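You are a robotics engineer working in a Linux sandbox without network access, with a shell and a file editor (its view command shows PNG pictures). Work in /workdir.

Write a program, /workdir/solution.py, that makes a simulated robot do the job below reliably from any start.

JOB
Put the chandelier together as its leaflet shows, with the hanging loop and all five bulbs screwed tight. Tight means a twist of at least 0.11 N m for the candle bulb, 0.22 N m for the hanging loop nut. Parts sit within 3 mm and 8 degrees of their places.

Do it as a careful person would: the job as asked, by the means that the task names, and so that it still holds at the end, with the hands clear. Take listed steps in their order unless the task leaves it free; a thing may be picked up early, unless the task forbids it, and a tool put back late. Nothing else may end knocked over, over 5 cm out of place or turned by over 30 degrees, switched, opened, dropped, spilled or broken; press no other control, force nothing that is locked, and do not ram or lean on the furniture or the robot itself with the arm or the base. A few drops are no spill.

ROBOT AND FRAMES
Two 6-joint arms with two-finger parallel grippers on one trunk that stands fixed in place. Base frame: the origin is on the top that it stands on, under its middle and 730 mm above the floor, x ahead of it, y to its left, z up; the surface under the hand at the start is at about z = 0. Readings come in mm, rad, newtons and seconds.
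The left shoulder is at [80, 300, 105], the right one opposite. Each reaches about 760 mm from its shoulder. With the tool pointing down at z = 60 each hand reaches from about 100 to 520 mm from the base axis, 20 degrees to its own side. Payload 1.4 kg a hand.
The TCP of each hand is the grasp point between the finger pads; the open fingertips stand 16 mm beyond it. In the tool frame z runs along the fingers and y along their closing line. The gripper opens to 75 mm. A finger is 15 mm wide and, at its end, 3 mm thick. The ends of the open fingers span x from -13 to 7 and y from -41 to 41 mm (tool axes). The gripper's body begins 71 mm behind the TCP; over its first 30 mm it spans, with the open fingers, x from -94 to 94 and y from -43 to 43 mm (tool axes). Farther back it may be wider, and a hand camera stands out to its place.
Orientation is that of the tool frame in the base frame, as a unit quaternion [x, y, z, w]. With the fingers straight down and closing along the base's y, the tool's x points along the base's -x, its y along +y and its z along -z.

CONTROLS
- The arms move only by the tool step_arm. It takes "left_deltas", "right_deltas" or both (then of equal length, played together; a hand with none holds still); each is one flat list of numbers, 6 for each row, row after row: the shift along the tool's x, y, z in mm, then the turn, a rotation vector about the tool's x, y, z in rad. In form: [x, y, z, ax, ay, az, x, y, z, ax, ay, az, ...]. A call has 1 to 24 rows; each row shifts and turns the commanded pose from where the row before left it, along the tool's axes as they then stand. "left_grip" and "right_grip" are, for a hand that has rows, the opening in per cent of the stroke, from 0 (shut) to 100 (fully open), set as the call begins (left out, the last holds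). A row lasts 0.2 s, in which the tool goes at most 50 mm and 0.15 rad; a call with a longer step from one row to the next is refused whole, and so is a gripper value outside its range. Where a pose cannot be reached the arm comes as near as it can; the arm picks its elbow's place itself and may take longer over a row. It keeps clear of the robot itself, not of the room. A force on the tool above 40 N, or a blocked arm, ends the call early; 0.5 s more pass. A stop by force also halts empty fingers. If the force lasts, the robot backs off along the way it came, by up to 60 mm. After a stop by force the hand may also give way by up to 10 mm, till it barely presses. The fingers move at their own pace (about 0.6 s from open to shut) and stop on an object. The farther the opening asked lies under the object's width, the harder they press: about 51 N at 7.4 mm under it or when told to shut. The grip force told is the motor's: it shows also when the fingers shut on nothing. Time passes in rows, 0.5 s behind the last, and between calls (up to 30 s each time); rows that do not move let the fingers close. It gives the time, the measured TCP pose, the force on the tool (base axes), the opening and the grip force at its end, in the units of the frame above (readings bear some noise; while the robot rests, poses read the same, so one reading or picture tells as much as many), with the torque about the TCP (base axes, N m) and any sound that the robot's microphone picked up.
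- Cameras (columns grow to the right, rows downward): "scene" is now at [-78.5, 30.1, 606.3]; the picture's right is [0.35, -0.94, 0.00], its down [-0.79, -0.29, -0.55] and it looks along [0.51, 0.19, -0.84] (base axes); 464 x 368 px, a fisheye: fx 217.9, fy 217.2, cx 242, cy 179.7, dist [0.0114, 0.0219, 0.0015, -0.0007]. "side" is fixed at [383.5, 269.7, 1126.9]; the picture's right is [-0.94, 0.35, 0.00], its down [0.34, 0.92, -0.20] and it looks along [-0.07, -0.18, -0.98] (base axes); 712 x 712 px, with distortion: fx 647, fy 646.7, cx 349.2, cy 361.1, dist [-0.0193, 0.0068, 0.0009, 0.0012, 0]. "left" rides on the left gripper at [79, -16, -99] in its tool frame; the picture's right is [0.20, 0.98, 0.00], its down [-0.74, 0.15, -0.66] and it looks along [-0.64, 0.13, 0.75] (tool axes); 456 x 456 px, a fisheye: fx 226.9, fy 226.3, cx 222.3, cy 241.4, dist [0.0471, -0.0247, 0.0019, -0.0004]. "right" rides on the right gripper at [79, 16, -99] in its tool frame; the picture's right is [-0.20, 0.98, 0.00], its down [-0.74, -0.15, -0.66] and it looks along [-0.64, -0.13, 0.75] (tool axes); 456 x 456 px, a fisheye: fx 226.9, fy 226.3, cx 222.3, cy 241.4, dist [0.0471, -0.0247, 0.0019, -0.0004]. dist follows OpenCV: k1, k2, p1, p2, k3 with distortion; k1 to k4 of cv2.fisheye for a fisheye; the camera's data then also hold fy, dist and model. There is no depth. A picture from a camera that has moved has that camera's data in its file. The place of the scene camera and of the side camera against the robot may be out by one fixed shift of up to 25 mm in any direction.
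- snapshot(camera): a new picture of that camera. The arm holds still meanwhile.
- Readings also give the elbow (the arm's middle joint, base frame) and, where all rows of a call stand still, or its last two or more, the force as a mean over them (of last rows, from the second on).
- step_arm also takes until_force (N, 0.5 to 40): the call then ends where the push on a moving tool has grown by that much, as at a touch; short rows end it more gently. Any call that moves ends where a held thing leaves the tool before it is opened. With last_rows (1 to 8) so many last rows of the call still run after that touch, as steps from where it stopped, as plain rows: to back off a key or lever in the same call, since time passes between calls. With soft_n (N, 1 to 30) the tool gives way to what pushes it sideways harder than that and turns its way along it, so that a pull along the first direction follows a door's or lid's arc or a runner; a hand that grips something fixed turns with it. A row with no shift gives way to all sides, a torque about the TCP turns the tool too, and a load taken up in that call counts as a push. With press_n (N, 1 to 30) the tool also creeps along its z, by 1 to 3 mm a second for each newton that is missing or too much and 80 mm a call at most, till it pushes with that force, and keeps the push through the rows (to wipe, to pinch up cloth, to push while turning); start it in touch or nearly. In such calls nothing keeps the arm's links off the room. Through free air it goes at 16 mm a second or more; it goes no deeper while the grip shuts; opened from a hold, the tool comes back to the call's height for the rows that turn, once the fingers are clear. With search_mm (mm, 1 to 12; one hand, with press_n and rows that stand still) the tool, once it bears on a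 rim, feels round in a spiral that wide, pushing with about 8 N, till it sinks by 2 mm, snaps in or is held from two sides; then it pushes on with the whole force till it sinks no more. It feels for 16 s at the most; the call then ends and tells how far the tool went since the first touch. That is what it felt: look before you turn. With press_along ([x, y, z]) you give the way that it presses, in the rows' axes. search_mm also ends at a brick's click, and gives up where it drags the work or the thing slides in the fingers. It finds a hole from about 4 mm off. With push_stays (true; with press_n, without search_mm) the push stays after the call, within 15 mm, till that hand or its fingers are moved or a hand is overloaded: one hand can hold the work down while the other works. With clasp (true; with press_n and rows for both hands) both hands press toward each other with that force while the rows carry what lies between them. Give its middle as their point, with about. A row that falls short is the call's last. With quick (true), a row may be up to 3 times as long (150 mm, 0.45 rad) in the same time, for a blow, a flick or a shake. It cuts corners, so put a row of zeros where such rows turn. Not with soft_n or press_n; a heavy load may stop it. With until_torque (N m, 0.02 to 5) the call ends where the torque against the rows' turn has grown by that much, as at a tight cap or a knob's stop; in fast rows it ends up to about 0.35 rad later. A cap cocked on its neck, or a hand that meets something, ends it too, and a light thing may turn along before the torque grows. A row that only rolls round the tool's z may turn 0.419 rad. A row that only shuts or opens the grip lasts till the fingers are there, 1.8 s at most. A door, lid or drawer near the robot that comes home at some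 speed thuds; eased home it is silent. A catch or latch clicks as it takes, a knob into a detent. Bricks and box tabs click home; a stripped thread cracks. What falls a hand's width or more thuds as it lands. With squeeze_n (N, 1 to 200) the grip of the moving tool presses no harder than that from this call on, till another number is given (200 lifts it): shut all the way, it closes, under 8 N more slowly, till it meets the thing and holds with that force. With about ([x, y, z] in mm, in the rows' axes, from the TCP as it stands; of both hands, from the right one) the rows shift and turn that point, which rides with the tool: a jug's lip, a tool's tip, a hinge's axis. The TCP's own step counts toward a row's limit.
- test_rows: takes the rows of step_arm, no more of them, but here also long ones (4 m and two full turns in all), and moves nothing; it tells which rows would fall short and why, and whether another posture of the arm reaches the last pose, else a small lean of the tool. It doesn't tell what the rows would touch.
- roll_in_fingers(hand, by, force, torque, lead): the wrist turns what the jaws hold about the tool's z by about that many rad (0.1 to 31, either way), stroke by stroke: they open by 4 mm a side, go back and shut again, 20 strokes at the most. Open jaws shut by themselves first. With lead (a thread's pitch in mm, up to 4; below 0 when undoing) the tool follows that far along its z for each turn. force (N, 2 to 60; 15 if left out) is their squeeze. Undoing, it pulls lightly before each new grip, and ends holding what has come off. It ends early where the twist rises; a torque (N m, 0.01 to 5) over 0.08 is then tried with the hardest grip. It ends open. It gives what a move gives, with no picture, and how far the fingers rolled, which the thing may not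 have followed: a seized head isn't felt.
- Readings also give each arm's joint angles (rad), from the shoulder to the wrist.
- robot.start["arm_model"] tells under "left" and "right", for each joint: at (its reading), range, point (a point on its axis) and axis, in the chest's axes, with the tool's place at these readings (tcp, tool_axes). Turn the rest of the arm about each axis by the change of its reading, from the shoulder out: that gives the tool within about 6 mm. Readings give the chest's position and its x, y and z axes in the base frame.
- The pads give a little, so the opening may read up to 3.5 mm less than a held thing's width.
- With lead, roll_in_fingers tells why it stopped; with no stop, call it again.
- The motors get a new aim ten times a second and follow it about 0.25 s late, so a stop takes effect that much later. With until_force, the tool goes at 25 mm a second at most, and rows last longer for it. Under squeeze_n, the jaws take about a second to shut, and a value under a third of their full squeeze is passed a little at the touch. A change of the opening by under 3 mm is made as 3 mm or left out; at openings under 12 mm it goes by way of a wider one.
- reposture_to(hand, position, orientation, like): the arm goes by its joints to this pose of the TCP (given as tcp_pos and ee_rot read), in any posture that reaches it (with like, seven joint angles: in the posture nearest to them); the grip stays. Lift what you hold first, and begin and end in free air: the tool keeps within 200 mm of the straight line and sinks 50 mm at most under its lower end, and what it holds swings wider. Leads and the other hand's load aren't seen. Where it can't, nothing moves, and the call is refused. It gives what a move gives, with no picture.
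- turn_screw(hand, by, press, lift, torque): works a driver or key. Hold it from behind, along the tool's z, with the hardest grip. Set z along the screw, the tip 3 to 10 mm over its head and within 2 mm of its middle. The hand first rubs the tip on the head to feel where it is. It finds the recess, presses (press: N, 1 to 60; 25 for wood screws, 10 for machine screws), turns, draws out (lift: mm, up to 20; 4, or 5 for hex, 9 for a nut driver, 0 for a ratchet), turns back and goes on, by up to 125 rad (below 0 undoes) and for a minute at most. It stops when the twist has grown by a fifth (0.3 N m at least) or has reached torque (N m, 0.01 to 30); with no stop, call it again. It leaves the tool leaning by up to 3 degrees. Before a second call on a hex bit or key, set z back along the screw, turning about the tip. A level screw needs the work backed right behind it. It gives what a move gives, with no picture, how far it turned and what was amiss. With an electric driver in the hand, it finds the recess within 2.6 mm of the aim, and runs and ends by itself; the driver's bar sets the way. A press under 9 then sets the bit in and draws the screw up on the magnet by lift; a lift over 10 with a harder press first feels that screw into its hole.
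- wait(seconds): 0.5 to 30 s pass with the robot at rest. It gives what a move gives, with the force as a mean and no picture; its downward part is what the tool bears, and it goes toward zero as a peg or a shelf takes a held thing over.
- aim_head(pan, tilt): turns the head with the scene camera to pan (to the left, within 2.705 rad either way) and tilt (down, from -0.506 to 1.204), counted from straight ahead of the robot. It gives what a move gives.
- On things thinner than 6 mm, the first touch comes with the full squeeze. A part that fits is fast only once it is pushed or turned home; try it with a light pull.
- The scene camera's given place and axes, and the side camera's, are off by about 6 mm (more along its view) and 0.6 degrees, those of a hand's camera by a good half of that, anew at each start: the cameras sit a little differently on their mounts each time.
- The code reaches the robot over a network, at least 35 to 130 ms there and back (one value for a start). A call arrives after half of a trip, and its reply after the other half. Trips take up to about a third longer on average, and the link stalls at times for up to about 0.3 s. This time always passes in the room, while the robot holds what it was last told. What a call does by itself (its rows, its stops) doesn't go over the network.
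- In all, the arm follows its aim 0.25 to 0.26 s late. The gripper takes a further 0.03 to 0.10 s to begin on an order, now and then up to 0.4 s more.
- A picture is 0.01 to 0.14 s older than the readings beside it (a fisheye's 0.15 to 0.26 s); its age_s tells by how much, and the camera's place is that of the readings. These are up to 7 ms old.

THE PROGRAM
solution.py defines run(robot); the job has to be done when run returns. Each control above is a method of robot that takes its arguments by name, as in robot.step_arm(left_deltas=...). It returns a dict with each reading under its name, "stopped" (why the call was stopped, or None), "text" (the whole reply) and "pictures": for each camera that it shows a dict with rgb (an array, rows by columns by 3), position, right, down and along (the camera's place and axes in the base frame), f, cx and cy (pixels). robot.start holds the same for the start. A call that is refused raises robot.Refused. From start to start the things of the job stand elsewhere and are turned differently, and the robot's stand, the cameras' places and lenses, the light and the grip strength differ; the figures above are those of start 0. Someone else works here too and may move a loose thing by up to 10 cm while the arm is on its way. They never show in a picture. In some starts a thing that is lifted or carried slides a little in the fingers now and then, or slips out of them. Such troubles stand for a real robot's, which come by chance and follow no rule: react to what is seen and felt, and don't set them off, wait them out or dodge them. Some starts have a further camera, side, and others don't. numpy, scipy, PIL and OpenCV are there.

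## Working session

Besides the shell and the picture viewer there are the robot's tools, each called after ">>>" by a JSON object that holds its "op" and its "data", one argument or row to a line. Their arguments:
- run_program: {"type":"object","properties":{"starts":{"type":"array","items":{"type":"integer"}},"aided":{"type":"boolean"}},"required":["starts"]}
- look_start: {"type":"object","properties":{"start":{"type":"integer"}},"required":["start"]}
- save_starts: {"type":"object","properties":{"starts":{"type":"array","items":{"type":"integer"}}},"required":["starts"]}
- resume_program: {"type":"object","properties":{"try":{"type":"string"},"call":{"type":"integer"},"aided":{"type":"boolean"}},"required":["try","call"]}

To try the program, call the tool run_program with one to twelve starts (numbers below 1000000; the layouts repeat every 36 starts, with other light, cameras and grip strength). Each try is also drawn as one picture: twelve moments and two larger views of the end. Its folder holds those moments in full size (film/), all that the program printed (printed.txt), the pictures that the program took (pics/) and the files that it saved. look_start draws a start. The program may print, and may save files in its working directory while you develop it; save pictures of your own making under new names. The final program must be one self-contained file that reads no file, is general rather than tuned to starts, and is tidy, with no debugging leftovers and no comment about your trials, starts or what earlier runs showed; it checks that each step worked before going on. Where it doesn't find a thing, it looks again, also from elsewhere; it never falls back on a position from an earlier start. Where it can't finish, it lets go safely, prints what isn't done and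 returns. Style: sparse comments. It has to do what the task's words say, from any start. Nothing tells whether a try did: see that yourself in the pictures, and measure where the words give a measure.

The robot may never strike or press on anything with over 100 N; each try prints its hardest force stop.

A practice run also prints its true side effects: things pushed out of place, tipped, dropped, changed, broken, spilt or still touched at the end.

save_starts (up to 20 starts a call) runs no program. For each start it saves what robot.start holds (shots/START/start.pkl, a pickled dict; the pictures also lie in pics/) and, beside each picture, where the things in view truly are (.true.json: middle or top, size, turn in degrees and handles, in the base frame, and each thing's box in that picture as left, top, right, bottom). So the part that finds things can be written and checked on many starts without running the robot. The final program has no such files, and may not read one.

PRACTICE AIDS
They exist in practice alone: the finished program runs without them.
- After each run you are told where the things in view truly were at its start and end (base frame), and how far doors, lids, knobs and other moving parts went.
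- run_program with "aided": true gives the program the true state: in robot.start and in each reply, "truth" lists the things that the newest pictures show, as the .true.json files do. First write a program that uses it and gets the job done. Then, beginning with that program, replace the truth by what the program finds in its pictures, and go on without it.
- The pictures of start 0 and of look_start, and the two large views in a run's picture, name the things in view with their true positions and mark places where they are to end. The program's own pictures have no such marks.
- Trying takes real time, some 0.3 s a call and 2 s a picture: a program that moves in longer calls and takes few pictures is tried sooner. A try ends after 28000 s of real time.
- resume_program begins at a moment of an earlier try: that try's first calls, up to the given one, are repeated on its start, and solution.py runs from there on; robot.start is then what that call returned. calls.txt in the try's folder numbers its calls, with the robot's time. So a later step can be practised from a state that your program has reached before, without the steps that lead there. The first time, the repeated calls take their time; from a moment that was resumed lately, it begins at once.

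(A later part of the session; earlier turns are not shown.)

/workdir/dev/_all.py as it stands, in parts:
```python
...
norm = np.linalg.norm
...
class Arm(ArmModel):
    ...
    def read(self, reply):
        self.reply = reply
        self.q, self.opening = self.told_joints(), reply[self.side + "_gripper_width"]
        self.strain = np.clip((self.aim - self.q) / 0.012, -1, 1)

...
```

```bash
cd /workdir && awk '$2=="r" && $1>=1000 && $1<=1400' runs/028_start50/moves.txt | cut -c1-230 | awk 'NR<=200' | tail -60 | cut -c1-12,50-200 | head -70; grep -n -E "STOPPED|TEXT" runs/028_start50/log.txt | cut -c1-200 | head -20
```

```text
1113 r v13 F15 | go  -421   354  -592   693  1581  1722 | miss    -2    -4     9    -8    -2    -2 | lag    -6    31   -21    25    23    15 | band  6  7 17 21 22 
1116 r v13 c28 | go   484    75  -134   167 -1852 -2438 | miss    -8    -7    23   -45    -9    30 | lag    13    37   -41    66   -12   -44 | band  6  7 18 22 22 
1119 r v13 F03 | go  -453  -112   155  -205  1745  2304 | miss    -2    -3     7    -8     2    -1 | lag    -6    31   -21    26    20    15 | band  6  7 18 22 22 
1122 r v13 c15 | go   423    36   -66    95 -1632 -2190 | miss    -5    -5    17   -35   -11    28 | lag    11    35   -36    58   -11   -43 | band  6  8 19 23 21 
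1125 r v13 F02 | go  -417   -49    85  -116  1630  2162 | miss    -3     2    -2     3     5     1 | lag    -6    28   -18    21    19    14 | band  6  8 19 23 21 
1128 r v13 c15 | go   425    55   -96   122 -1629 -2194 | miss    -3    -0    12   -34   -15    37 | lag     9    30   -31    57    -7   -52 | band  6  7 19 22 21 
1131 r v13 F02 | go  -418   -63   107  -133  1636  2168 | miss    -1     9   -15     9    -1     0 | lag    -6    25   -11    18    21    14 | band  6  7 19 22 21 
1133 r v12 c03 | go     0     0     0    11     6    10 | miss    -2    -2     4    -2    -0    12 | lag    -4    25   -13    23    21     3 | band  6  6 17 21 21 
1136 r v13 c14 | go   428    23   -42    64 -1623 -2202 | miss    -7    -1     8   -21    -4    24 | lag    12    30   -24    42   -17   -38 | band  6  6 17 21 21 
1139 r v13 F15 | go  -424    38   -67    50  1653  2280 | miss    -4    -1    -1     2    -3     5 | lag    -5    29   -16    20    22    12 | band  6  6 17 21 21 
1141 r v12 c15 | go     4     0     0     0     0     0 | miss    -2     6   -16    10     3    10 | lag     9    22     0     8    18     3 | band  6  6 17 21 21 
1144 r v13 c50 | go    71  -358   591  -660  -311  -662 | miss    -6     3    -3     4    12    11 | lag    12   -28    20   -25   -34   -24 | band  6  6 17 21 21 
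1146 r v 3 c20 | go    77   -93   139  -164  -293  -308 | miss    -4    -1     2    -1    17    15 | lag    11   -22    14   -20   -39   -28 | band  6  6 17 21 21 
1148 r v 3 c06 | go    91   -22    31   -35  -323  -274 | miss    -0    -1     1    -3     6     6 | lag     8    24   -17    24   -27   -20 | band  6  6 17 21 21 
1150 r v 3 c34 | go    88    50   -75    88  -315  -282 | miss     2    -1     1    -1     2     4 | lag     6    25   -18    22   -24   -18 | band  6  6 17 21 21 
1152 r v 3 c67 | go    68   130  -201   240  -269  -337 | miss    -2    -2     3    -3     5     7 | lag     9    27   -20    24   -27   -21 | band  6  6 17 21 21 
1154 r v 3 c10 | go    40   241  -398   451  -182  -433 | miss    -1    -7    12   -12     8    13 | lag     9    35   -29    33   -30   -26 | band  6  6 17 21 21 
1157 r v13 F15 | go  -417    51   -81    74  1649  2245 | miss    -6     2     4    -5     3    -3 | lag    -3    28   -19    23    19    15 | band  6  6 17 21 21 
1159 r v12 c16 | go     0     0     0     5    11     7 | miss     0     3   -14    16    -1    11 | lag    -3    23     0     7    21     4 | band  6  6 17 22 21 
1162 r v 3 c72 | go    35  -267   447  -501  -165  -457 | miss    -3     5    -6    12    11    19 | lag    10   -31    23   -34   -32   -33 | band  6  6 17 22 21 
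1164 r v 3 c55 | go    27   -82   130  -157  -115  -183 | miss    -4     1     1     2    16    18 | lag    10   -26    16   -24   -37   -32 | band  6  6 17 22 21 
1166 r v 3 c41 | go    33   -62    96  -116  -133  -163 | miss    -6     1     3    -3    24    44 | lag    12   -25    14   -19   -45   -58 | band  6  6 17 22 21 
1169 r v20 F46 | go    -1    21  -194   174     0     0 | miss    -1     3   -38    37    -4    -1 | lag    -7    24   -17    22    25    15 | band  6  6 17 22 21 
1170 r v40 F01 | go  -737  -767   370   455  -510  -461 | miss    16    -0    -4    10   -13   -16 | lag    -6    -9    19    16   -21   -14 | band  6  6 17 22 21 
1182 r v40 F15 | go  1042   701  -132  -681   212   173 | miss     0    -7     4     5    -3     5 | lag     7    27    16   -23   -19    12 | band  6  6 17 20 21 
1194 r v40 F01 | go -1056  -693   133   668  -192  -159 | miss     4    -1    -4     7    -6   -17 | lag    -8    -9    19    18   -18    -6 | band  6  7 17 21 20 
1300 r v42 F46 | go   276  1371  -828    -8   -87 -1437 | miss    30    45  -122    50    -1     6 | lag    -6     0    95   -60   -20   -15 | band  7  7 17 20 20 
1302 r v15 F85 | go    -2   -81   306  -191   -82  -402 | miss    11    28   -89    31     6     3 | lag    -2   -48    94   -43   -23   -14 | band  4  4 15 23 20 
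1304 r v15 c85 | go   -23   -17   119   -66    14    10 | miss    16    -2   -79    15     6     2 | lag   -20   -31    97   -40    14    11 | band  4  7 17 25 21 
1306 r v12 c85 | go   -18     0    84   -16     0     0 | miss    12    -8   -67    -1    16     2 | lag   -24   -22    93   -31     2    11 | band  4  7 17 25 21 
1308 r v12 c85 | go    -9     0    83   -15   -26     0 | miss     9    -2   -77     7    25     2 | lag   -21   -19   103   -38   -46    11 | band  4  7 17 25 21 
1310 r v12 c85 | go   -14     0    87   -19   -16     0 | miss     3     0   -72    13    -1     1 | lag   -15   -19    98   -45   -28    11 | band  4  7 17 25 21 
1312 r v12 c83 | go     0     0    79   -37   -70    19 | miss     1     2   -78    16    -1     2 | lag   -17   -19   103   -49   -24    12 | band  4  7 17 25 21 
1315 r v20 F83 | go     0    13  -189   177    -0    -0 | miss    13    35  -120    57    -5    -3 | lag    -3    -1    92   -18   -16   -10 | band  4  7 17 25 21 
1317 r v40 F01 | go  -309 -1379   961     2   250  1823 | miss     1   -30    29   -38    13    -4 | lag    -6     8    -4    51    14    15 | band  4  7 15 23 21 
1341 r v42 F13 | go  1074   201   176   189     6  -118 | miss    11    -3     5   -19    10     1 | lag     1    11    10    35    10   -14 | band  5  4 13 25 19 
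1343 r v42 F06 | go  -629   197  -115    28   -11   189 | miss    -2    -2    -8     1   -14     7 | lag    -4    15    -8    27   -12    10 | band  4  5 12 27 19 
1345 r v42 F05 | go  -750   -64    54    12    -4  -115 | miss     9     0    -6    -3    -8    -3 | lag    -8   -13    14    29   -10   -11 | band  4  5 11 27 17 
1347 r v42 F35 | go    39   416  -448  -156  -128  -301 | miss    -6     3    -2   -17    17    -4 | lag     8    19   -11   -19   -26   -11 | band  5  5 12 28 17 
1349 r v42 F02 | go   762    13   -76   -60   234   377 | miss    -1    -5    17   -14    -8    -3 | lag     7    23   -20   -19    23    13 | band  6  5 12 26 20 
1351 r v42 F10 | go  -187   -89   193  -154  -289  1079 | miss     4     7   -19     3    -2    -0 | lag    -8   -24    23   -25   -20    12 | band  6  5 14 24 20 
1353 r v42 F36 | go  -311  -529   430   278   298 -2458 | miss   -10     5    -7    15     4    11 | lag    -4   -14    19    17    18   -17 | band  6  6 16 24 20 
1355 r v42 F01 | go   471   779  -825  -238   -46  1360 | miss     1   -13    22   -13    -6    -3 | lag     6    33   -28   -16   -17    15 | band  6  7 17 23 20 
1357 r v42 F08 | go  -983   176  -261   191   -72   -82 | miss     4     9   -21    15    -0    -5 | lag    -8    25    -8    14   -19   -11 | band  6  8 19 21 19 
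1359 r v42 F07 | go  1348  -596   483  -301  -130    14 | miss     1     9   -10     4    -1     9 | lag     7   -24    22   -22   -18     9 | band  6  7 17 19 19 
1361 r v40 F01 | go  -837  -482   393   279   143    56 | miss    -9   -12    11    -8     6     7 | lag    -4    -5    12    24    16     9 | band  6  8 18 20 19 
1362 r v42 F54 | go   174  1360  -756  -214    51 -1541 | miss    -3    -5    17   -12    -1     6 | lag     8    36   -25   -15    18   -15 | band  6  7 17 21 18 
1364 r v15 F54 | go     9     4    93   -98   -19    -4 | miss     5     5     6    -4     5    -7 | lag     6    33    16   -17   -23    -6 | band  6  8 19 19 18 
1366 r v15 c54 | go    -5     5    35   -42     3    11 | miss     3    -2     9    -2     0    -6 | lag   -10    37     9   -17    18    19 | band  6  8 18 19 18 
1368 r v12 c54 | go    -7     0     0    -9    16     8 | miss    -2     2    -2    -6    -2     5 | lag    -8    37     9   -13    22    15 | band  6  8 18 19 18 
1371 r v15 F53 | go     0   -11  -147   158    -0    -0 | miss     2     7    16    -3    -4    -9 | lag     6    30   -26    20   -14    -5 | band  6  8 18 19 18 
1374 r v30 F38 | go   660  -955  1082  -898   944  1917 | miss     6     6    -0     2   -21     2 | lag    -9    16    20    18     0    11 | band  6  8 20 19 18 
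1378 r v15 F35 | go    -3    -8    64   -88    11   -28 | miss    -3     6    -7    14   -12     5 | lag    -8   -22    24   -26    24   -15 | band  7  7 20 19 18 
1381 r v12 F35 | go     0     0    20   -29    22     0 | miss     1    -5     7    -6    -4    -8 | lag    -8   -17    18   -18    23    -6 | band  7  8 21 21 20 
1384 r v 8 c35 | go     4    10    20   -22    -6     8 | miss     0    -3    -5     4    -1    -3 | lag     8    23    25   -24   -20    16 | band  7  8 20 20 20 
1388 r v13 c59 | go   757   503  -753  1390 -2297 -1941 | miss    12    10   -11   -14    -7    22 | lag    -1    16    -9    34   -13   -35 | band  7  8 20 20 20 
1392 r v13 F31 | go  -712   -62   -18  -161  2366  2924 | miss    -2    -2   -11    10     3     7 | lag    -6    27   -15    15    19    10 | band  7  8 20 20 20 
1394 r v12 c32 | go    -1    14     0     0     0     0 | miss    -4     7    -8    13    -2    14 | lag    -6    20    -3     1    20    -2 | band  7  8 19 19 20 
1396 r v12 c32 | go     5     0     0     0     0    -8 | miss     1    -3     5    -3    -0     1 | lag     8    21    -3     0    19   -13 | band  7  8 19 19 20 
1399 r v13 c41 | go   614    -3    -3    43 -2072 -2732 | miss     5     9    -3   -23    -9    29 | lag     5    17   -16    42   -11   -42 | band  7  8 19 19 20 
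612:[1168 2151s] TEXT right hand out of reach, approached as far as the arm can: row 1 (row 1: the arm can't take that pose from this posture; short by 0.0 mm and 0.052 rad)
661:[1252 2326s] STOPPED step_arm stopped in row 5 (left hand): the torque grew by the amount asked; the commanded pose is now the measured one
835:[1588 3016s] TEXT left hand out of reach, approached as far as the arm can: row 1 (row 1: the arm can't take that pose from this posture; short by 0.0 mm and 0.052 rad)
```

```bash
cd /workdir && grep -A22 "^1299 " runs/028_start50/texts.txt | cut -c1-220; grep -A22 "^1300 " runs/028_start50/texts.txt | cut -c1-320
```

```text
1299 step_arm {} clock: 2412.6
left_tcp_pos: [438.3, 214.0, 224.1]
left_ee_rot: [-0.124, 0.895, 0.018, 0.427]
left_ft_force: [-5.8, 0.8, -5.8]
left_moment: [-0.05, -0.17, 0.07]
left_gripper_width: 53.6
left_grasp_force: 0.2
left_joint angles: [0.344, -0.098, 0.0, 1.723, 0.705, 1.969, 0.447]
left_elbow: [55.0, 301.9, 367.9]
right_tcp_pos: [267.5, -355.8, 274.7]
right_ee_rot: [0.115, 0.934, -0.042, 0.336]
right_ft_force: [0.4, 0.1, -0.6]
right_moment: [0.03, -0.01, 0.03]
right_gripper_width: 54.2
right_grasp_force: 0.1
right_joint angles: [-0.269, -0.499, 0.0, 1.667, 1.283, 1.557, -0.019]
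right_elbow: [-43.1, -272.2, 336.9]
left joints allow a turn about the tool's z of: [2.618, -1.571]
chest position: [0.1, 0.1, 104.8]
chest axes: [[1.0, 0.0, 0.0], [0.0, 1.0, 0.0], [0.0, 0.0, 1.0]]
head pan, tilt: [0.246, 0.916]
1300 step_arm {'right_grip': np.float64(57.333333333333336)} clock: 2417.0
left_tcp_pos: [438.3, 214.1, 223.9]
1300 step_arm {'right_grip': np.float64(57.333333333333336)} clock: 2417.0
left_tcp_pos: [438.3, 214.1, 223.9]
left_ee_rot: [-0.123, 0.896, 0.018, 0.427]
left_ft_force: [-5.7, 0.5, -5.9]
left_moment: [-0.04, -0.19, 0.08]
left_gripper_width: 53.6
left_grasp_force: 0.1
left_joint angles: [0.344, -0.098, 0.0, 1.721, 0.707, 1.969, 0.447]
left_elbow: [55.0, 301.9, 367.9]
right_tcp_pos: [574.9, -251.2, 75.2]
right_ee_rot: [0.636, 0.764, 0.037, 0.097]
right_ft_force: [-14.1, -1.6, -2.6]
right_moment: [0.11, 0.03, 0.09]
right_gripper_width: 43.2
right_grasp_force: 0.2
right_joint angles: [0.035, 0.908, 0.0, 0.716, 1.323, 1.646, 1.417]
right_elbow: [288.0, -292.1, 268.2]
right joints allow a turn about the tool's z of: [0.524, -0.349]
chest position: [0.1, 0.1, 104.8]
chest axes: [[1.0, 0.0, 0.0], [0.0, 1.0, 0.0], [0.0, 0.0, 1.0]]
head pan, tilt: [0.246, 0.916]
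1302 step_arm {} clock: 2420.0
left_tcp_pos: [438.3, 214.1, 223.9]
```

```bash
cd /workdir && for n in 1194 1249 1252 1254 1299; do grep -A22 "^$n " runs/028_start50/texts.txt | grep -E "^$n |right_(ft|mom|joint|tcp)" | head -5| cut -c1-120; done; echo; grep -n -E "STOPPED|TEXT" runs/028_start5[134]/log.txt | cut -c1-220; for n in 1166 1168 1169; do grep -A22 "^$n " runs/028_start50/texts.txt | grep -E "^$n |right_(ft|mom|joint|tcp)|reach" | head -6| cut -c1-220; done
```

```text
1194 step_arm {} clock: 2204.4
right_tcp_pos: [267.4, -356.1, 274.8]
right_ft_force: [2.8, 1.6, 4.2]
right_moment: [0.05, -0.13, 0.09]
right_joint angles: [-0.271, -0.499, 0.0, 1.667, 1.281, 1.559, -0.017]
1249 step_arm {} clock: 2322.3
right_tcp_pos: [267.0, -356.3, 274.6]
right_ft_force: [2.6, 0.4, 4.0]
right_moment: [0.01, -0.13, 0.1]
right_joint angles: [-0.271, -0.499, 0.0, 1.669, 1.283, 1.56, -0.017]
1252 step_arm {'until_torque': 0.45} clock: 2326.0
right_tcp_pos: [267.4, -355.8, 274.7]
right_ft_force: [0.0, 0.9, 0.5]
right_moment: [0.03, 0.0, 0.04]
right_joint angles: [-0.269, -0.499, 0.0, 1.667, 1.283, 1.557, -0.019]
1254 step_arm {} clock: 2330.2
right_tcp_pos: [267.5, -355.8, 274.7]
right_ft_force: [-0.7, -0.1, 1.0]
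right_moment: [0.02, -0.01, 0.02]
right_joint angles: [-0.269, -0.499, 0.0, 1.667, 1.283, 1.557, -0.019]
1299 step_arm {} clock: 2412.6
right_tcp_pos: [267.5, -355.8, 274.7]
right_ft_force: [0.4, 0.1, -0.6]
right_moment: [0.03, -0.01, 0.03]
right_joint angles: [-0.269, -0.499, 0.0, 1.667, 1.283, 1.557, -0.019]

runs/028_start51/log.txt:197:[381 830s] STOPPED step_arm stopped in row 1 (left hand): the held thing left the tool; the commanded pose is now the measured one
runs/028_start51/log.txt:205:[390 851s] STOPPED step_arm stopped in row 6 (left hand): the held thing left the tool; the commanded pose is now the measured one
runs/028_start51/log.txt:264:[485 1045s] TEXT left hand out of reach, approached as far as the arm can: row 1 (row 1: the arm can't take that pose from this posture; short by 0.0 mm and 0.052 rad)
runs/028_start53/log.txt:476:[986 1709s] TEXT left hand out of reach, approached as far as the arm can: row 1 (row 1: the arm can't take that pose from this posture; short by 0.0 mm and 0.052 rad)
runs/028_start53/log.txt:486:[999 1727s] TEXT left hand out of reach, approached as far as the arm can: row 1 (row 1: the arm can't take that pose from this posture; short by 0.0 mm and 0.087 rad)
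runs/028_start53/log.txt:503:[1027 1769s] TEXT left hand out of reach, approached as far as the arm can: row 1 (row 1: the arm can't take that pose from this posture; short by 0.0 mm and 0.052 rad)
runs/028_start53/log.txt:514:[1040 1787s] TEXT left hand out of reach, approached as far as the arm can: row 1 (row 1: the arm can't take that pose from this posture; short by 0.0 mm and 0.087 rad)
runs/028_start53/log.txt:522:[1053 1805s] TEXT left hand out of reach, approached as far as the arm can: row 1 (row 1: the arm can't take that pose from this posture; short by 0.0 mm and 0.052 rad)
runs/028_start53/log.txt:791:[1529 2607s] STOPPED step_arm stopped in row 5 (left hand): the torque grew by the amount asked; the commanded pose is now the measured one
runs/028_start53/log.txt:870:[1717 2966s] STOPPED step_arm stopped in row 5 (right hand): the torque grew by the amount asked; the commanded pose is now the measured one
runs/028_start53/log.txt:956:[1865 3271s] STOPPED step_arm stopped in row 5 (left hand): the torque grew by the amount asked; the commanded pose is now the measured one
runs/028_start54/log.txt:61:[133 308s] TEXT right hand out of reach, approached as far as the arm can: row 1 (row 1: the arm can't take that pose from this posture; short by 0.0 mm and 0.052 rad)
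runs/028_start54/log.txt:71:[152 354s] STOPPED step_arm stopped in row 9 (left hand): the held thing left the tool; the commanded pose is now the measured one
runs/028_start54/log.txt:212:[454 996s] STOPPED step_arm stopped in row 6 (right hand): the torque grew by the amount asked; the commanded pose is now the measured one
runs/028_start54/log.txt:601:[1198 2112s] STOPPED step_arm stopped in row 9 (right hand): the held thing left the tool; the commanded pose is now the measured one
runs/028_start54/log.txt:728:[1464 2638s] STOPPED step_arm stopped in row 5 (left hand): the torque grew by the amount asked; the commanded pose is now the measured one
runs/028_start54/log.txt:817:[1659 3000s] STOPPED step_arm stopped in row 5 (right hand): the torque grew by the amount asked; the commanded pose is now the measured one
1166 step_arm {} clock: 2149.2
right_tcp_pos: [444.2, -29.8, 181.5]
right_ft_force: [9.1, 0.6, 2.2]
right_moment: [0.06, 0.05, 0.74]
right_joint angles: [0.471, 0.237, 0.0, 1.532, 0.6, 1.044, -0.489]
1168 step_arm {'squeeze_n': 200, 'right_grip': 72.0} clock: 2151.3
right_tcp_pos: [444.3, -29.9, 181.1]
right_ft_force: [-0.9, 0.0, 0.9]
right_moment: [0.02, -0.03, 0.01]
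right_joint angles: [0.471, 0.239, 0.0, 1.532, 0.602, 1.038, -0.492]
right hand out of reach, approached as far as the arm can: row 1 (row 1: the arm can't take that pose from this posture; short by 0.0 mm and 0.052 rad)
1169 step_arm {} clock: 2153.1
right_tcp_pos: [444.9, -33.8, 229.2]
right_ft_force: [-8.4, -2.3, -5.1]
right_moment: [0.03, -0.07, -0.1]
right_joint angles: [0.463, 0.265, 0.0, 1.3, 0.813, 1.038, -0.496]
```

```bash
cd /workdir && cat > dev/t71.py <<'EOF'
import re,glob,sys,numpy as np
for d in sorted(glob.glob('runs/02[48]_*')):
    txt=open(d+'/texts.txt').read()
    blocks=re.split(r'\n(?=\d+ step_arm)',txt)
    def get(b,k):
        m=re.search(k+r': (\[.*?\])',b); return np.array(eval(m.group(1)))
    for a,b in zip(blocks,blocks[1:]):
        m=re.search(r'(left|right) hand out of reach|stopped in row \d+ \((left|right) hand\): (.{20})|stopped.*',b)
        if m:
            side=m.group(1) or m.group(2) or 'left'; o='left' if side=='right' else 'right'
            print(d[5:],b.split()[0],m.group(0)[:50].ljust(50),'self %.1f>%.1f'%(np.linalg.norm(get(a,side+'_ft_force')),np.linalg.norm(get(b,side+'_ft_force'))),'other %.1f>%.1f  m %.2f>%.2f'%(np.linalg.norm(get(a,o+'_ft_force')),np.linalg.norm(get(b,o+'_ft_force')),np.linalg.norm(get(a,o+'_moment')),np.linalg.norm(get(b,o+'_moment'))))
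EOF
python3 dev/t71.py
```

```text
024_start29 75 stopped in row 7 (right hand): the held thing left self 6.0>1.1 other 4.9>1.0  m 0.20>0.04
024_start38 62 left hand out of reach                             self 3.1>2.8 other 5.5>5.3  m 0.17>0.17
024_start38 125 left hand out of reach                             self 3.5>3.8 other 6.7>6.2  m 0.20>0.20
024_start38 384 stopped in row 6 (right hand): the held thing left self 5.4>0.9 other 5.2>0.9  m 0.18>0.02
024_start43 202 left hand out of reach                             self 5.8>4.1 other 5.1>5.2  m 0.19>0.19
024_start43 204 left hand out of reach                             self 13.4>10.2 other 4.7>5.2  m 0.20>0.17
024_start44 120 left hand out of reach                             self 10.8>6.8 other 5.6>5.9  m 0.17>0.16
024_start47 114 stopped in row 7 (right hand): the held thing left self 6.0>0.9 other 7.0>0.2  m 0.15>0.03
028_start48 177 right hand out of reach                            self 10.2>1.1 other 3.9>3.2  m 0.25>0.23
028_start48 301 stopped in row 7 (left hand): the held thing left  self 4.6>3.1 other 4.5>0.9  m 0.16>0.03
028_start48 483 stopped in row 9 (left hand): the held thing left  self 4.1>0.8 other 3.4>1.2  m 0.17>0.04
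028_start49 305 stopped in row 4 (right hand): the held thing left self 3.3>1.1 other 6.6>1.3  m 0.18>0.02
028_start49 343 stopped in row 8 (right hand): the held thing left self 6.3>2.8 other 1.6>0.8  m 0.03>0.04
028_start49 410 stopped in row 7 (right hand): the held thing left self 7.8>1.0 other 0.9>0.3  m 0.01>0.04
028_start49 488 stopped in row 9 (right hand): the held thing left self 4.6>0.7 other 4.7>1.4  m 0.16>0.05
028_start49 653 stopped in row 9 (left hand): the held thing left  self 10.9>0.8 other 7.7>0.6  m 0.16>0.01
028_start49 1371 stopped in row 5 (right hand): the torque grew by  self 6.4>5.7 other 6.7>1.3  m 0.22>0.07
028_start49 1593 stopped in row 9 (right hand): the held thing left self 4.0>4.0 other 11.5>0.4  m 0.15>0.02
028_start50 1168 right hand out of reach                            self 9.4>1.3 other 6.2>6.8  m 0.13>0.13
028_start50 1252 stopped in row 5 (left hand): the torque grew by t self 4.3>4.9 other 5.1>1.0  m 0.16>0.05
028_start50 1588 left hand out of reach                             self 6.7>0.5 other 4.5>4.2  m 0.16>0.16
028_start51 381 stopped in row 1 (left hand): the held thing left  self 9.1>0.6 other 5.4>0.8  m 0.19>0.04
028_start51 390 stopped in row 6 (left hand): the held thing left  self 6.3>1.0 other 1.3>1.1  m 0.03>0.02
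028_start51 485 left hand out of reach                             self 10.1>0.6 other 11.4>10.9  m 0.21>0.16
028_start52 344 stopped in row 24 (right hand): the held thing lef self 1.7>1.8 other 6.5>1.4  m 0.23>0.05
028_start52 1263 stopped in row 5 (right hand): the torque grew by  self 10.0>6.5 other 5.4>0.3  m 0.19>0.03
028_start53 986 left hand out of reach                             self 13.0>3.2 other 4.1>4.2  m 0.18>0.16
028_start53 999 left hand out of reach                             self 9.5>0.3 other 4.1>4.1  m 0.13>0.20
028_start53 1027 left hand out of reach                             self 10.9>4.9 other 3.8>4.7  m 0.18>0.16
028_start53 1040 left hand out of reach                             self 8.4>1.2 other 4.7>4.2  m 0.20>0.19
028_start53 1053 left hand out of reach                             self 7.5>0.8 other 3.9>4.1  m 0.16>0.17
028_start53 1529 stopped in row 5 (left hand): the torque grew by t self 5.4>6.7 other 5.3>0.5  m 0.19>0.04
028_start53 1717 stopped in row 5 (right hand): the torque grew by  self 5.6>5.1 other 5.2>1.0  m 0.18>0.05
028_start53 1865 stopped in row 5 (left hand): the torque grew by t self 5.6>3.8 other 5.7>0.2  m 0.18>0.03
028_start54 133 right hand out of reach                            self 10.0>1.6 other 8.6>9.6  m 0.25>0.23
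028_start54 152 stopped in row 9 (left hand): the held thing left  self 5.4>0.4 other 5.7>1.0  m 0.18>0.02
028_start54 454 stopped in row 6 (right hand): the torque grew by  self 11.9>7.7 other 5.7>0.6  m 0.18>0.04
028_start54 1198 stopped in row 9 (right hand): the held thing left self 5.0>0.6 other 12.4>1.0  m 0.16>0.02
028_start54 1464 stopped in row 5 (left hand): the torque grew by t self 8.7>6.0 other 5.9>1.4  m 0.22>0.01
028_start54 1659 stopped in row 5 (right hand): the torque grew by  self 5.1>5.6 other 6.6>0.5  m 0.19>0.03
028_start55 176 stopped in row 8 (right hand): the held thing left self 3.7>0.4 other 5.7>1.2  m 0.18>0.04
028_start55 943 stopped in row 7 (left hand): the held thing left  self 6.6>1.1 other 9.5>0.5  m 0.16>0.02
028_start55 1663 stopped in row 5 (left hand): the torque grew by t self 5.5>4.1 other 2.8>1.1  m 0.18>0.04
028_start55 1700 stopped in row 2 (right hand): the force on the to self 4.2>2.9 other 6.6>1.1  m 0.17>0.05
```

```bash
cd /workdir && cat src/h_plan.py src/k_plan.py
```

```text
# ---------------------------------------------------------------- choosing grips

# Per kind: the squeeze, and where the pads may close on it (height, width there, cost).
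HOLDS = {"foot": (30, [(7, 54, 0)]), "vase": (20, [(15, 43.8, 0)]), "ball": (15, [(17, 38.4, 0)]),
         "neck": (22, [(6.5, 32, 0)]), "loop": (32, [(RING_HEIGHT, 37.2, 0), (12, 25.8, 0), (6, 25.8, 0.3)]),
         "cup": (10, [(9.5, 52, 0)]), "sleeve": (9, [(12, 25, 0), (28, 25, 0), (44, 25, 0)]),
         "bulb": (18, [(43, 35, 0), (34, 34.4, 0.8), (52, 34, 0.8)])}
PADS = [((-4, 0, 2), 0), ((-1.5, 0, 8), 0.3), ((2, 0, 12.5), 0.9), ((1.5, 0, 15), 3)]
TILTS = np.radians(np.arange(-180, 180, 7.5))
HEADING_STEP = np.pi / 18
HEADINGS = turn(2, np.arange(36) * HEADING_STEP)
HOVER, WIDE, NARROW = 9.0, 16.0, 8.0

# Per screwed kind: how far above home its thread takes and tightening may begin, and its lead per rad.
# Then the height of the grip for turning; and for tightening the squeeze, how far the hand bears down to
# keep the frame from turning along, and the moment to be read, which includes the joints' friction.
Thread = namedtuple("Thread", "start near lead grip squeeze press tight")
THREADS = {"bulb": Thread(7.6, 1.2, 0.38, 43, 30, 0, 0.38), "loop": Thread(6, 0.7, 0.24, 19, 50, 8, 0.52)}


def hold_at(height, tilt, pad=PADS[0][0]):
    """The tool's pose in a part's frame, with the pads at this height on its axis."""
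    return tool_pose((0, 0, height), 0, tilt) @ shift(-np.array(pad))


class Grips:
    """The ways to hold a kind of part, before it is turned about its axis."""

    def __init__(self, kind):
        self.squeeze, places = HOLDS[kind]
        ways = [(hold_at(h, tilt, pad), width, cost + extra)
                for (h, width, cost), (pad, extra), tilt in itertools.product(places, PADS, TILTS)]
        if kind == "loop":
            ring = shift(0, 0, RING_HEIGHT)
            ways += [(ring @ turn(0, skew) @ inverse(ring) @ hold, width, cost + 0.8)
                     for hold, width, cost in ways if width > 30 and 0 < cost < 1 for skew in (-0.6, -0.3, 0.3, 0.6)]
        ways = [w for w in ways if self.is_clean(kind, *w[:2])]
        self.poses, self.widths, self.costs = map(np.array, zip(*ways))
        self.sides = np.arange(36) % 18 == 0 if kind == "loop" else np.ones(36, bool)

    @staticmethod
    def is_clean(kind, hold, width):
        """Whether the fingers touch the part nowhere else."""
        points = apply(inverse(hold), SKINS[kind])
        return min(t.distance(points).min() for t in hand_things(EYE, width + 5)) > 1


def widened(width, extra):
    return np.minimum(width + extra, STROKE)


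GRIPS = {kind: Grips(kind) for kind in SHAPES}


def effort(arm, tools, things, opening, wanted=True):
    """The cost of each tool pose: infinite if out of reach or blocked, nought if there is room to spare."""
    cost = np.full(tools.shape[:-2], np.inf)
    for value in np.unique(opening):
        ok = wanted & (opening == value) & (cost > 0)
        balls = hand_balls(arm.side, value)
        ok[ok] = (tools[ok][:, 2] @ np.insert(balls[:, :3], 3, 1, axis=1).T - balls[:, 3]).min(1) > -1.5
        qs, room = arm.joints(tools[ok])
        ok[ok] = room > 0.04
        qs, room = qs[room > 0.04], room[room > 0.04]
        gap = arm.clearance(qs, things, value)
        cramped = np.maximum(7 - gap, 0) ** 2 / 8
        strained = np.maximum(0.22 - room, 0) ** 2 * 100 + qs[:, 4:] ** 2 @ [0.15, 0.06]
        strained += np.maximum(-0.6 - qs[:, 2], 0) ** 2 * 25 + np.maximum(-SIDES[arm.side] * qs[:, 0] - 1.15, 0) ** 2 * 70
        strained += sum(5 * np.exp(-((qs - q) ** 2).sum(1) / 0.15) for q in arm.shunned)
        cost[ok] = np.where(gap > 0.8, cramped + strained, np.inf)
    return cost


def flips(kind, pose):
    """The poses that look just like this one."""
    middle = shift(SHAPES[kind].centre)
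    return [pose] + [pose @ middle @ FLIP @ inverse(middle)] * (kind in ("sleeve", "ball"))


class Seat:
    """Where a part goes: its pose on a base when home, and how far above that it first meets the base."""

    def __init__(self, kind, base, local, depth=0.0):
        self.kind, self.base, self.local, self.depth = kind, base, local, depth
        self.screwed = kind in THREADS and base.kind == "frame"
        self.sides = GRIPS[kind].sides | (local[2, 2] > 0.9)

    def pose(self, height=0.0):
        return shift(0, 0, height) @ self.base.pose @ self.local

    @property
    def mouth(self):
        return self.pose(self.depth)

    def spin(self, part):
        local = inverse(self.pose()) @ part.pose
        return np.arctan2(local[1, 0], local[0, 0])


def swing_counts(free):
    """For each heading, how many steps the tool can turn clockwise from it."""
    count, run = np.zeros(free.shape, int), free
    for k in range(1, free.shape[-1] // 2 + 4):
        run = run & np.roll(free, k, -1)
        count += run
    return count


def seat_efforts(arm, seat, holds, widths, things, wanted=True):
    """For each hold and heading: the cost of putting the part on, and the height at which to let go."""
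    opening = widened(np.max(widths), NARROW)
    turned = HEADINGS @ holds[:, None]
    cost = effort(arm, seat.pose(seat.depth + HOVER) @ turned, things, opening, wanted & seat.sides)
    if seat.screwed:
        start = THREADS[seat.kind].start
        lower = effort(arm, seat.pose(start) @ turned, things, opening, cost < np.inf)
        swing = swing_counts(lower < 4)
        short = np.where(swing > 1, np.maximum(10 - swing, 0) ** 2 / 10 + 6 * (swing < 3), np.inf)
        return np.maximum(cost, lower) + short, np.full(cost.shape, start)
    best, release = np.full(cost.shape, np.inf), np.zeros(cost.shape)
    for height in np.linspace(max(seat.depth - 12, 0), 0, int(seat.depth / 12) + 1):
        cost = np.maximum(cost, effort(arm, seat.pose(height) @ turned, things, opening, cost < best))
        total = cost + (height / 25) ** 2
        release[total < best] = height
        best = np.minimum(best, total)
    return best, release


def pick_efforts(arm, kind, pose, things, wanted):
    """For each grip and side: the cost of taking the part so, and the opening to come with."""
    grips = GRIPS[kind]
    tools = pose @ HEADINGS @ grips.poses[:, None]
    openings, wanted = [widened(grips.widths[:, None], extra) for extra in (WIDE, NARROW)], wanted[:, None] & grips.sides
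    wide = effort(arm, tools, things, openings[0], wanted)
    narrow = effort(arm, tools, things, openings[1], wanted & (wide > 1.5))
    return np.minimum(wide, narrow) + grips.costs[:, None], np.where(wide <= narrow, *openings)


def way_out(arm, tool, things, opening, cargo=(), lengths=(6, 14, 26, 42)):
    """The direction in which the tool best leaves this pose, and the room on that way."""
    back = -tool[:3, 2]
    ways = np.vstack([UP, unit(UP + back), back, *(unit(HEADINGS[::3, :3, 0] + UP * rise) for rise in (1.7, 0.35))])
    qs, room = arm.joints(shift(ways[:, None] * np.array(lengths)[:, None]) @ tool)
    gap = arm.clearance(qs, things, opening, cargo).reshape(room.shape)
    gap = np.where(room > 0.02, np.minimum(gap, 5), -9).min(1)
    best = (gap - 0.02 * np.arange(len(ways))).argmax()
    return ways[best], gap[best]


class Pick:
    """A way to get at a part that is taken to have this pose, and the seat it is to go to or the push to give it."""

    def __init__(self, cost, arm, part, pose, hold, width, opening, seat, push=None):
        self.cost, self.arm, self.part, self.pose = cost, arm, part, pose
        self.hold, self.width, self.opening, self.seat, self.push = hold, width, opening, seat, push

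    def find_ways(self, things):
        """Works out the ways in and out; tells whether there are any."""
        tool, kind = self.pose @ self.hold, self.part.kind
        self.way_in, room_in = way_out(self.arm, tool, things, self.opening)
        others = [t for t in things if t is not self.part]
        self.way_up, room_up = way_out(self.arm, tool, others, self.width, apply(inverse(self.hold), SKINS[kind]))
        return room_in > 0.3 and (room_up > -1 or not self.seat)


def cheapest(picks):
    return min(filter(None, picks), key=lambda p: p.cost, default=None)


def best_pick(arm, part, seat, things, onward):
    """The cheapest pick, given the onward cost of each grip; None if there is none."""
    grips, options = GRIPS[part.kind], []
    for pose in flips(part.kind, part.pose):
        cost, opening = pick_efforts(arm, part.kind, pose, things, onward < np.inf)
        cost += onward[:, None]
        for g, side in zip(*np.unravel_index(np.argsort(cost, None)[:12], cost.shape)):
            if cost[g, side] < np.inf:
                hold = HEADINGS[side] @ grips.poses[g]
                options.append(Pick(cost[g, side], arm, part, pose, hold, grips.widths[g], opening[g, side], seat))
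    return next((p for p in sorted(options, key=lambda p: p.cost) if p.find_ways(things)), None)


def vantage(arm, target, across, things, ranges=(170, 230, 300), rises=(0.15, 0.5)):
    """A tool pose from which the camera sees the target well, looking along the level direction across."""
    bearing, far, rise, aside, tilt = np.array(list(itertools.product(
        np.arange(24) * np.pi / 12, ranges, rises, (-0.6, 0, 0.6), (0.25, 0.55, 0.85)))).T
    eyes = target + far[:, None] * unit(np.stack([-np.cos(bearing), -np.sin(bearing), rise], 1))
    tools = tool_pose(eyes, bearing + aside, tilt) @ shift(-arm.mount[:3, 3])
    tools = np.concatenate([arm.tool[None], tools])
    qs, room = arm.joints(tools)
    cameras = tools @ arm.mount
    sight = target - cameras[:, :3, 3]
    cost = norm(sight, axis=1) / (abs(unit(sight[:, :2]) @ across[:2]) + 0.01) + 25 * abs(qs - arm.posture).max(1)
    cost[0] *= 0.8
    ok = np.flatnonzero((room > 0.06) & (angle_between(sight, cameras[:, :3, 2]) < 0.8))
    ok = ok[arm.clearance(qs[ok], things, STROKE) > 18]
    probes = target + np.outer([-22, -8, 6, 20], UP) + np.outer([10, -10, 10, -10], np.cross(UP, across))
    best = (np.inf, None)
    for k in ok[np.argsort(cost[ok])]:
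        if cost[k] > best[0]:
            break
        eye = cameras[k, :3, 3]
        near = probes + 32 * unit(eye - probes)
        hidden = np.any([t.hides(near, eye, -2) for t in things + hand_things(tools[k], STROKE)], 0)
        best = min(best, (cost[k] * (1 + 2 * hidden.mean()), k), key=lambda b: b[0])
    return None if best[1] is None else tools[best[1]]


# ---------------------------------------------------------------- what to take next

EASY, DETOUR, CRAMPED = 4.5, 2.5, 7.0


class Planner:
    """Works out the next pick toward filling a seat."""

    def __init__(self, bench):
        self.bench, self.arms, self.things = bench, list(bench.arms.values()), bench.things()

    def without(self, part):
        return [t for t in self.things if t is not part]

    def rests(self, part, shun=None):
        """Free places to put a part down, in each way that it can rest."""
        board, things = self.bench.board, self.without(part)
        spots = np.mgrid[180:561:20, -500:501:20, :1].reshape(3, -1).T.astype(float)
        high = on_board(board, spots, -45)
        spots[high, 2] = BOARD_TOP
        spots = spots[high | ~on_board(board, spots, 55) & on_board(board, spots, (200, 0))]
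        others = [t for t in things + [shun] * bool(shun) if t.kind != "slab"]
        room = np.min([t.distance(spots + h * UP) for t in others for h in (10, 60)], 0)
        room = np.minimum(room, 110) - 0.02 * norm(spots - part.centre, axis=1)
        out = []
        for _ in range(8):
            spot = spots[room.argmax()]
            if room.max() < 50:
                break
            room[norm(spots - spot, axis=1) < 110] = 0
            for T, headings in attitudes(part.kind, part.axis[2] < -0.5):
                count = 12 if T[2, 2] < 0.5 else min(len(headings), 4)
                out += [Seat(part.kind, board, inverse(board.pose) @ shift(spot) @ R @ T)
                        for R in turn(2, np.arange(count) * (np.pi / 6 if count > 4 else np.pi / 4))]
        if part.kind == "bulb":
            holders = [Seat("bulb", board, shift(x, y, HOLDER_TOP - 11), 11) for x, y in PEGS[0][1]]
            out += [seat for seat in holders if all(t.distance(seat.pose(25)[:3, 3]) > 25 for t in self.bench.loose)]
        return out

    def taking(self, arm, kind, pose, things, onward):
        """The cost of each grip on a part at this pose, with what follows."""
        costs = [pick_efforts(arm, kind, T, things, onward < np.inf)[0].min(1) for T in flips(kind, pose)]
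        return np.min(costs, 0) + onward

    def first_grips(self, part, things):
        return {arm: self.taking(arm, part.kind, part.pose, things, 0 * GRIPS[part.kind].costs) for arm in self.arms}

    def relay(self, part, onwards=None, shun=None):
        """The best way to put a part down elsewhere, given what each grip will cost from there."""
        kind, things, grips = part.kind, self.without(part), GRIPS[part.kind]
        first, options = self.first_grips(part, self.things), []
        for rest in self.rests(part, shun) if min(map(min, first.values())) < np.inf else []:
            lying = things + [Thing(part.shape, rest.pose())]
            later = min(self.taking(arm, kind, rest.pose(), lying, onward).min()
                        for arm, onward in onwards.items()) if onwards else 0
            for arm, cost in first.items():
                if later + cost.min() < min((o[0] for o in options), default=np.inf) + 1:
                    placing = seat_efforts(arm, rest, grips.poses, grips.widths, things, cost[:, None] < np.inf)[0]
                    placing = placing.min(1) + later + 0.5 * (rest.local[2, 2] < 0.5)
                    options.append(((cost + placing).min(), arm, rest, placing))
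        for cost, arm, rest, placing in sorted(options, key=lambda o: o[0])[:6]:
            if cost < np.inf and (pick := best_pick(arm, part, rest, self.things, placing)):
                pick.cost += DETOUR
                return pick
        return None

    def blocker(self, part):
        """The neighbour that is most in the way of gripping a part, if any is."""
        gaps = {t: t.distance(apply(part.pose, SKINS[part.kind])).min() for t in self.bench.loose if t is not part}
        near = sorted((t for t in gaps if gaps[t] < 80), key=gaps.get)
        if self.hardship(part, near) > self.hardship(part) - 3:
            return None
        return min(near, key=lambda t: self.hardship(part, [t]))

    def shove(self, part):
        """The best way to push a part into the open with the shut fingers."""
        things, points, steps = self.without(part), apply(part.pose, SKINS[part.kind]), np.array([0, 8, 18, 30, 45])
        low, high, options = points[:, 2].min(), points[:, 2].max(), []
        walls = [t for t in things if t.kind != "slab" or low < BOARD_TOP / 2]
        leans = tool_pose((0, 0, 0), np.arange(12)[:, None] * np.pi / 6, np.radians([-40, -20, 0, 20, 40]))
        for way in HEADINGS[::2, :3, 0]:
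            rooms = [min(t.distance(points + step * way).min() for t in walls) for step in steps]
            over = on_board(self.bench.board, points + steps[-1] * way)
            if min(rooms) < min(rooms[0], 0) - 1 or rooms[-1] < 8 or over.any() != over.all():
                continue
            later = self.hardship(Thing(part.shape, shift(steps[-1] * way) @ part.pose, part.kind), [part])
            for height in (low + 6, min(high - 6, low + 20)):
                upper = points[points[:, 2] > height + 2] * [1, 1, 0]
                rel = upper - upper.mean(0)
                back = np.max(-rel @ way - norm(np.cross(rel, way), axis=1) ** 2 / 20) + 8
                tips = upper.mean(0) + height * UP + np.outer(1.15 * steps - back, way)
                tools = shift(tips)[:, None] @ leans.reshape(-1, 4, 4) @ shift(0, 0, -16)
                for arm in self.arms:
                    cost = effort(arm, tools[0], self.things, 0)
                    cost = (cost + effort(arm, tools, things, 0, cost < np.inf).max(0)) / 4 + later + (height - low) / 20
                    hold = inverse(part.pose) @ tools[0, cost.argmin()]
                    options.append(Pick(cost.min(), arm, part, part.pose, hold, 0, 0, None, tips[-1] - tips[0]))
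        return next((p for p in sorted(options, key=lambda p: p.cost) if p.cost < np.inf and p.find_ways(self.things)), None)

    def hardship(self, part, gone=()):
        """The cost of the easiest grip on a part."""
        return min(30, *map(min, self.first_grips(part, [t for t in self.things if t not in gone]).values()))

    def choose(self, seat, detours, scatter):
        """A pick for this seat; or, if that isn't easy, one that makes it easier. None if there is none."""
        parts, grips = [p for p in self.bench.loose if p.kind == seat.kind], GRIPS[seat.kind]
        onwards = {arm: seat_efforts(arm, seat, grips.poses, grips.widths, self.things)[0].min(1)
                   + RANDOM.uniform(0, scatter, len(grips.poses)) for arm in self.arms}
        easy = min(map(min, onwards.values())) + EASY
        if easy == np.inf:
            return None
        best = cheapest(best_pick(arm, part, seat, self.things, onwards[arm]) for arm in self.arms for part in parts)
        if best and (best.cost < easy or not detours):
            return best
        for part in sorted(parts, key=self.hardship):
            best = cheapest([best, self.relay(part, onwards)])
            if best and best.cost < easy + DETOUR:
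                return best
        for part in [best.part] if best else parts:
            if (other := self.blocker(part)) and (pick := self.relay(other, shun=part)):
                return pick if not best or pick.cost + 2 < best.cost else best
            if detours and self.hardship(part) > CRAMPED and (pick := self.shove(part)):
                return pick
        return best
```

```bash
cd /workdir && dev/lf 28 55 1228 1250; dev/lf 28 55 1692 1702; dev/lf 28 51 290 305; awk '$1>=290 && $1<=305' runs/028_start51/moves.txt | cut -c1-260; cat dev/r_full.py dev/ed.py
```

```text
[1230 2152s] put down [-0.62 -0.38 1.6 0. 0. 1.57]
[1230 2152s] PICK bulb left 0.43 direct 0 [ 388.99 -250.47 61.4 ] 52.50
[1234 2165s] take 14 [-0.1 0.86 -1.59 0. -0. -0. ]
[1236 2168s] take 0 [ 0.11 -0.07 -0. -0. -0. 0. ]
[1238 2170s] retry part (0.07 100) (0.37 103)
[1238 2170s] grasp error [-2.3 8.05 13.63 -0.33 -0.04 -0. ]
[1240 2172s] retry part (0.23 114) (0.29 134)
[1240 2172s] grasp error [ 6.3 -6.92 -2.43 -0.14 -0.05 0.02]
[1242 2174s] retry part (0.24 113) (0.29 106)
[1242 2174s] grasp error [ 6.37 -9.51 5.31 -0.06 -0.05 0.02]
[1244 2176s] retry 0 (0.00 0) (0.00 0) (0.10 284) (0.49 240)
[1244 2176s] retry part (0.29 114) (0.27 120)
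[1244 2176s] grasp error [ 6.18 -11.95 -3.68 -0.01 0. -0.03]
[1246 2182s] width 30.80 35.00
[1248 2184s] retry 0 (0.00 0) (0.00 0) (0.12 276) (0.52 250)
[1248 2184s] refind [0.18] 0.15 0.21 [ 2.62 1.59 9.13 -0.03 0.21 0.05]
[1248 2184s] in hand [-10.29 0.64 -4. 0. -0.06 -0. ]
[1248 2184s] put on 0.43 release 7.60
[1692 3039s] stroke True 8/9 height 0.81 dragged 1.15 True [0.03 0.06] [380.75 101.9 0.6 ] 0.62 33.20
[1694 3043s] checkpoint SEAT 19 bulb cpu 885
[1694 3043s] PICK bulb right 4.64 direct 0 [ 127.55 -266.28 16.84] 67.50
[1697 3072s] take 14 [ 0.32 -0.55 1.18 -0.02 0. -0. ]
[1699 3074s] take 0 [ 0.3 0.17 0.65 -0.01 0. 0. ]
[1700 3075s] STOPPED step_arm stopped in row 2 (right hand): the force on the tool passed its limit at 40 N (the readings are from afte
[1700 3075s] TROUBLE stopped in row 2 (right hand): the force on the tool passed its limit at 40 N (the readings are from after the sto
[292 661s] enter [0.15 0.32 4.76] [-6.15 6.23] [392.68 111.4 1.22]
[295 663s] lower 6 [-0.1 0.19 -0.2 -0.67 -1.84 0. ] [True, True] [392.71 111.41 1.22]
[298 672s] stroke False 104/105 height 5.51 dragged -0.03 True [0. 0.03] [392.88 112.25 1.22] 0.15 33.10
[298 672s] regrip right [115. 70. 35.]
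[301 677s] TROUBLE the arm fell short
 290 r v 8 c| q  0.58  0.36  0.13 -2.02  1.03 -0.48 | go    -0    10    17   -22     0    -0 | miss    -2    -3     6   -14    -1    -4 | lag    -7    29    15   -22    20   -17 | band  7  6 20 29 19 16 | mm [ 0.5 -1.   0.9] [-1.2, 1.5, 2.8]
 293 r v10 c| q  0.58  0.36  0.14 -2.02  1.02 -0.47 | go     1     7     5    -0    -1     3 | miss    -2     2     0    -5     3    -5 | lag    10    27    20   -25   -22    21 | band  7  6 20 29 19 16 | mm [ 0.6 -0.6 -0.3] [0.0, -3.6, 4.5]
 296 l v40 F| q  0.26 -0.49  0.11 -0.33  0.00  0.00 | go   584  -503   324   -42  -191  -352 | miss     4    -2     5     1    -1     3 | lag     7    -9    19   -25   -17   -13 | band  8  7 21 24 17 11 | mm [-1.1  0.5 -1.3] [2.4, -1.9, 4.5]
 297 r v13 c| q  1.22  0.47 -0.09 -1.64 -1.45 -0.81 | go   645   104  -229   388 -2479  -338 | miss     1   -11    48  -144    16   104 | lag     0     0     0     0     0     0 | band  7  6 20 29 19 16 | mm [-0.3  1.5  1.3] [-0.2, -8.2, -0.9]
 301 r v20 F| q  1.28  0.44 -0.18 -1.48 -1.50 -0.86 | go    64   -15  -145   326   -61  -166 | miss    12    60  -103   243   -37  -181 | lag     0     0     0     0     0     0 | band  7  6 20 29 19 16 | mm [-3.4  3.7 -8.7] [1.9, -10.0, -3.1]
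 302 r v40 F| q -0.25 -0.50  0.10 -0.32 -0.01 -0.00 | go -1547 -1000   381   913  1526  1038 | miss    58   -32     0    27   -57   -42 | lag    -7    -9    20    29    19    16 | band  7  6 20 29 19 16 | mm [-9.7  7.2  2.9] [2.3, 3.3, 3.9]
 303 l v42 F| q -0.33  0.34 -0.71 -0.18 -0.68 -0.77 | go  -588   834  -827   152  -687  -779 | miss     6     6    -6     3     2    -4 | lag   -11    21   -18    23   -18   -10 | band  8  7 21 24 17 12 | mm [ 2.3  2.1 -0.7] [-5.1, 1.4, -5.8]
 305 l v42 F| q -0.61  0.40 -0.73 -0.20 -0.01  0.02 | go  -290    53   -21   -19   676   793 | miss    -5     4   -18    -2     0    -6 | lag    -7    22   -11   -22    17    14 | band  8  6 20 24 17 11 | mm [ 1.  -3.2  4.1] [-3.5, 3.8, -4.6]
def work(b,first=0,only=None,limit=1e9):
    dead=set()
    for k,seat in enumerate(b.order):
        if k<first or only is not None and k not in only or (seat.kind in INSPECTED and 'column' in dead) or k>=10 and k%5 in dead: continue
        if LOG['clock']>limit: break
        b.at=k; checkpoint(b,'SEAT %d %s'%(k,seat.kind))
        if not b.fill(seat):
            note('FAILED',k,seat.kind); dead.add('column' if seat.kind in INSPECTED else k%5)
            b.leave()
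            if len(dead)>1: break
    b.leave(); checkpoint(b,'END')
def guarded(robot,f):
    import traceback
    robot=Proxy(robot); LOG['save']=True
    try: f(robot)
    except Exception:
        traceback.print_exc(file=sys.stdout,limit=-3); note('CRASH',traceback.format_exc())
def fresh(robot):
    b=Job(robot); b.survey(); b.order=b.seats(); note('found',{k:n for k in COUNTS if (n:=sum(p.kind==k for p in b.loose))!=COUNTS[k]}); return b
def sub(path,*pairs):
    path='/workdir/src/'+path+'.py' if '/' not in path else path
    s=open(path).read()
    for a,b in pairs:
        assert s.count(a)==1,(path,a,s.count(a))
        s=s.replace(a,b)
    open(path,'w').write(s)
```

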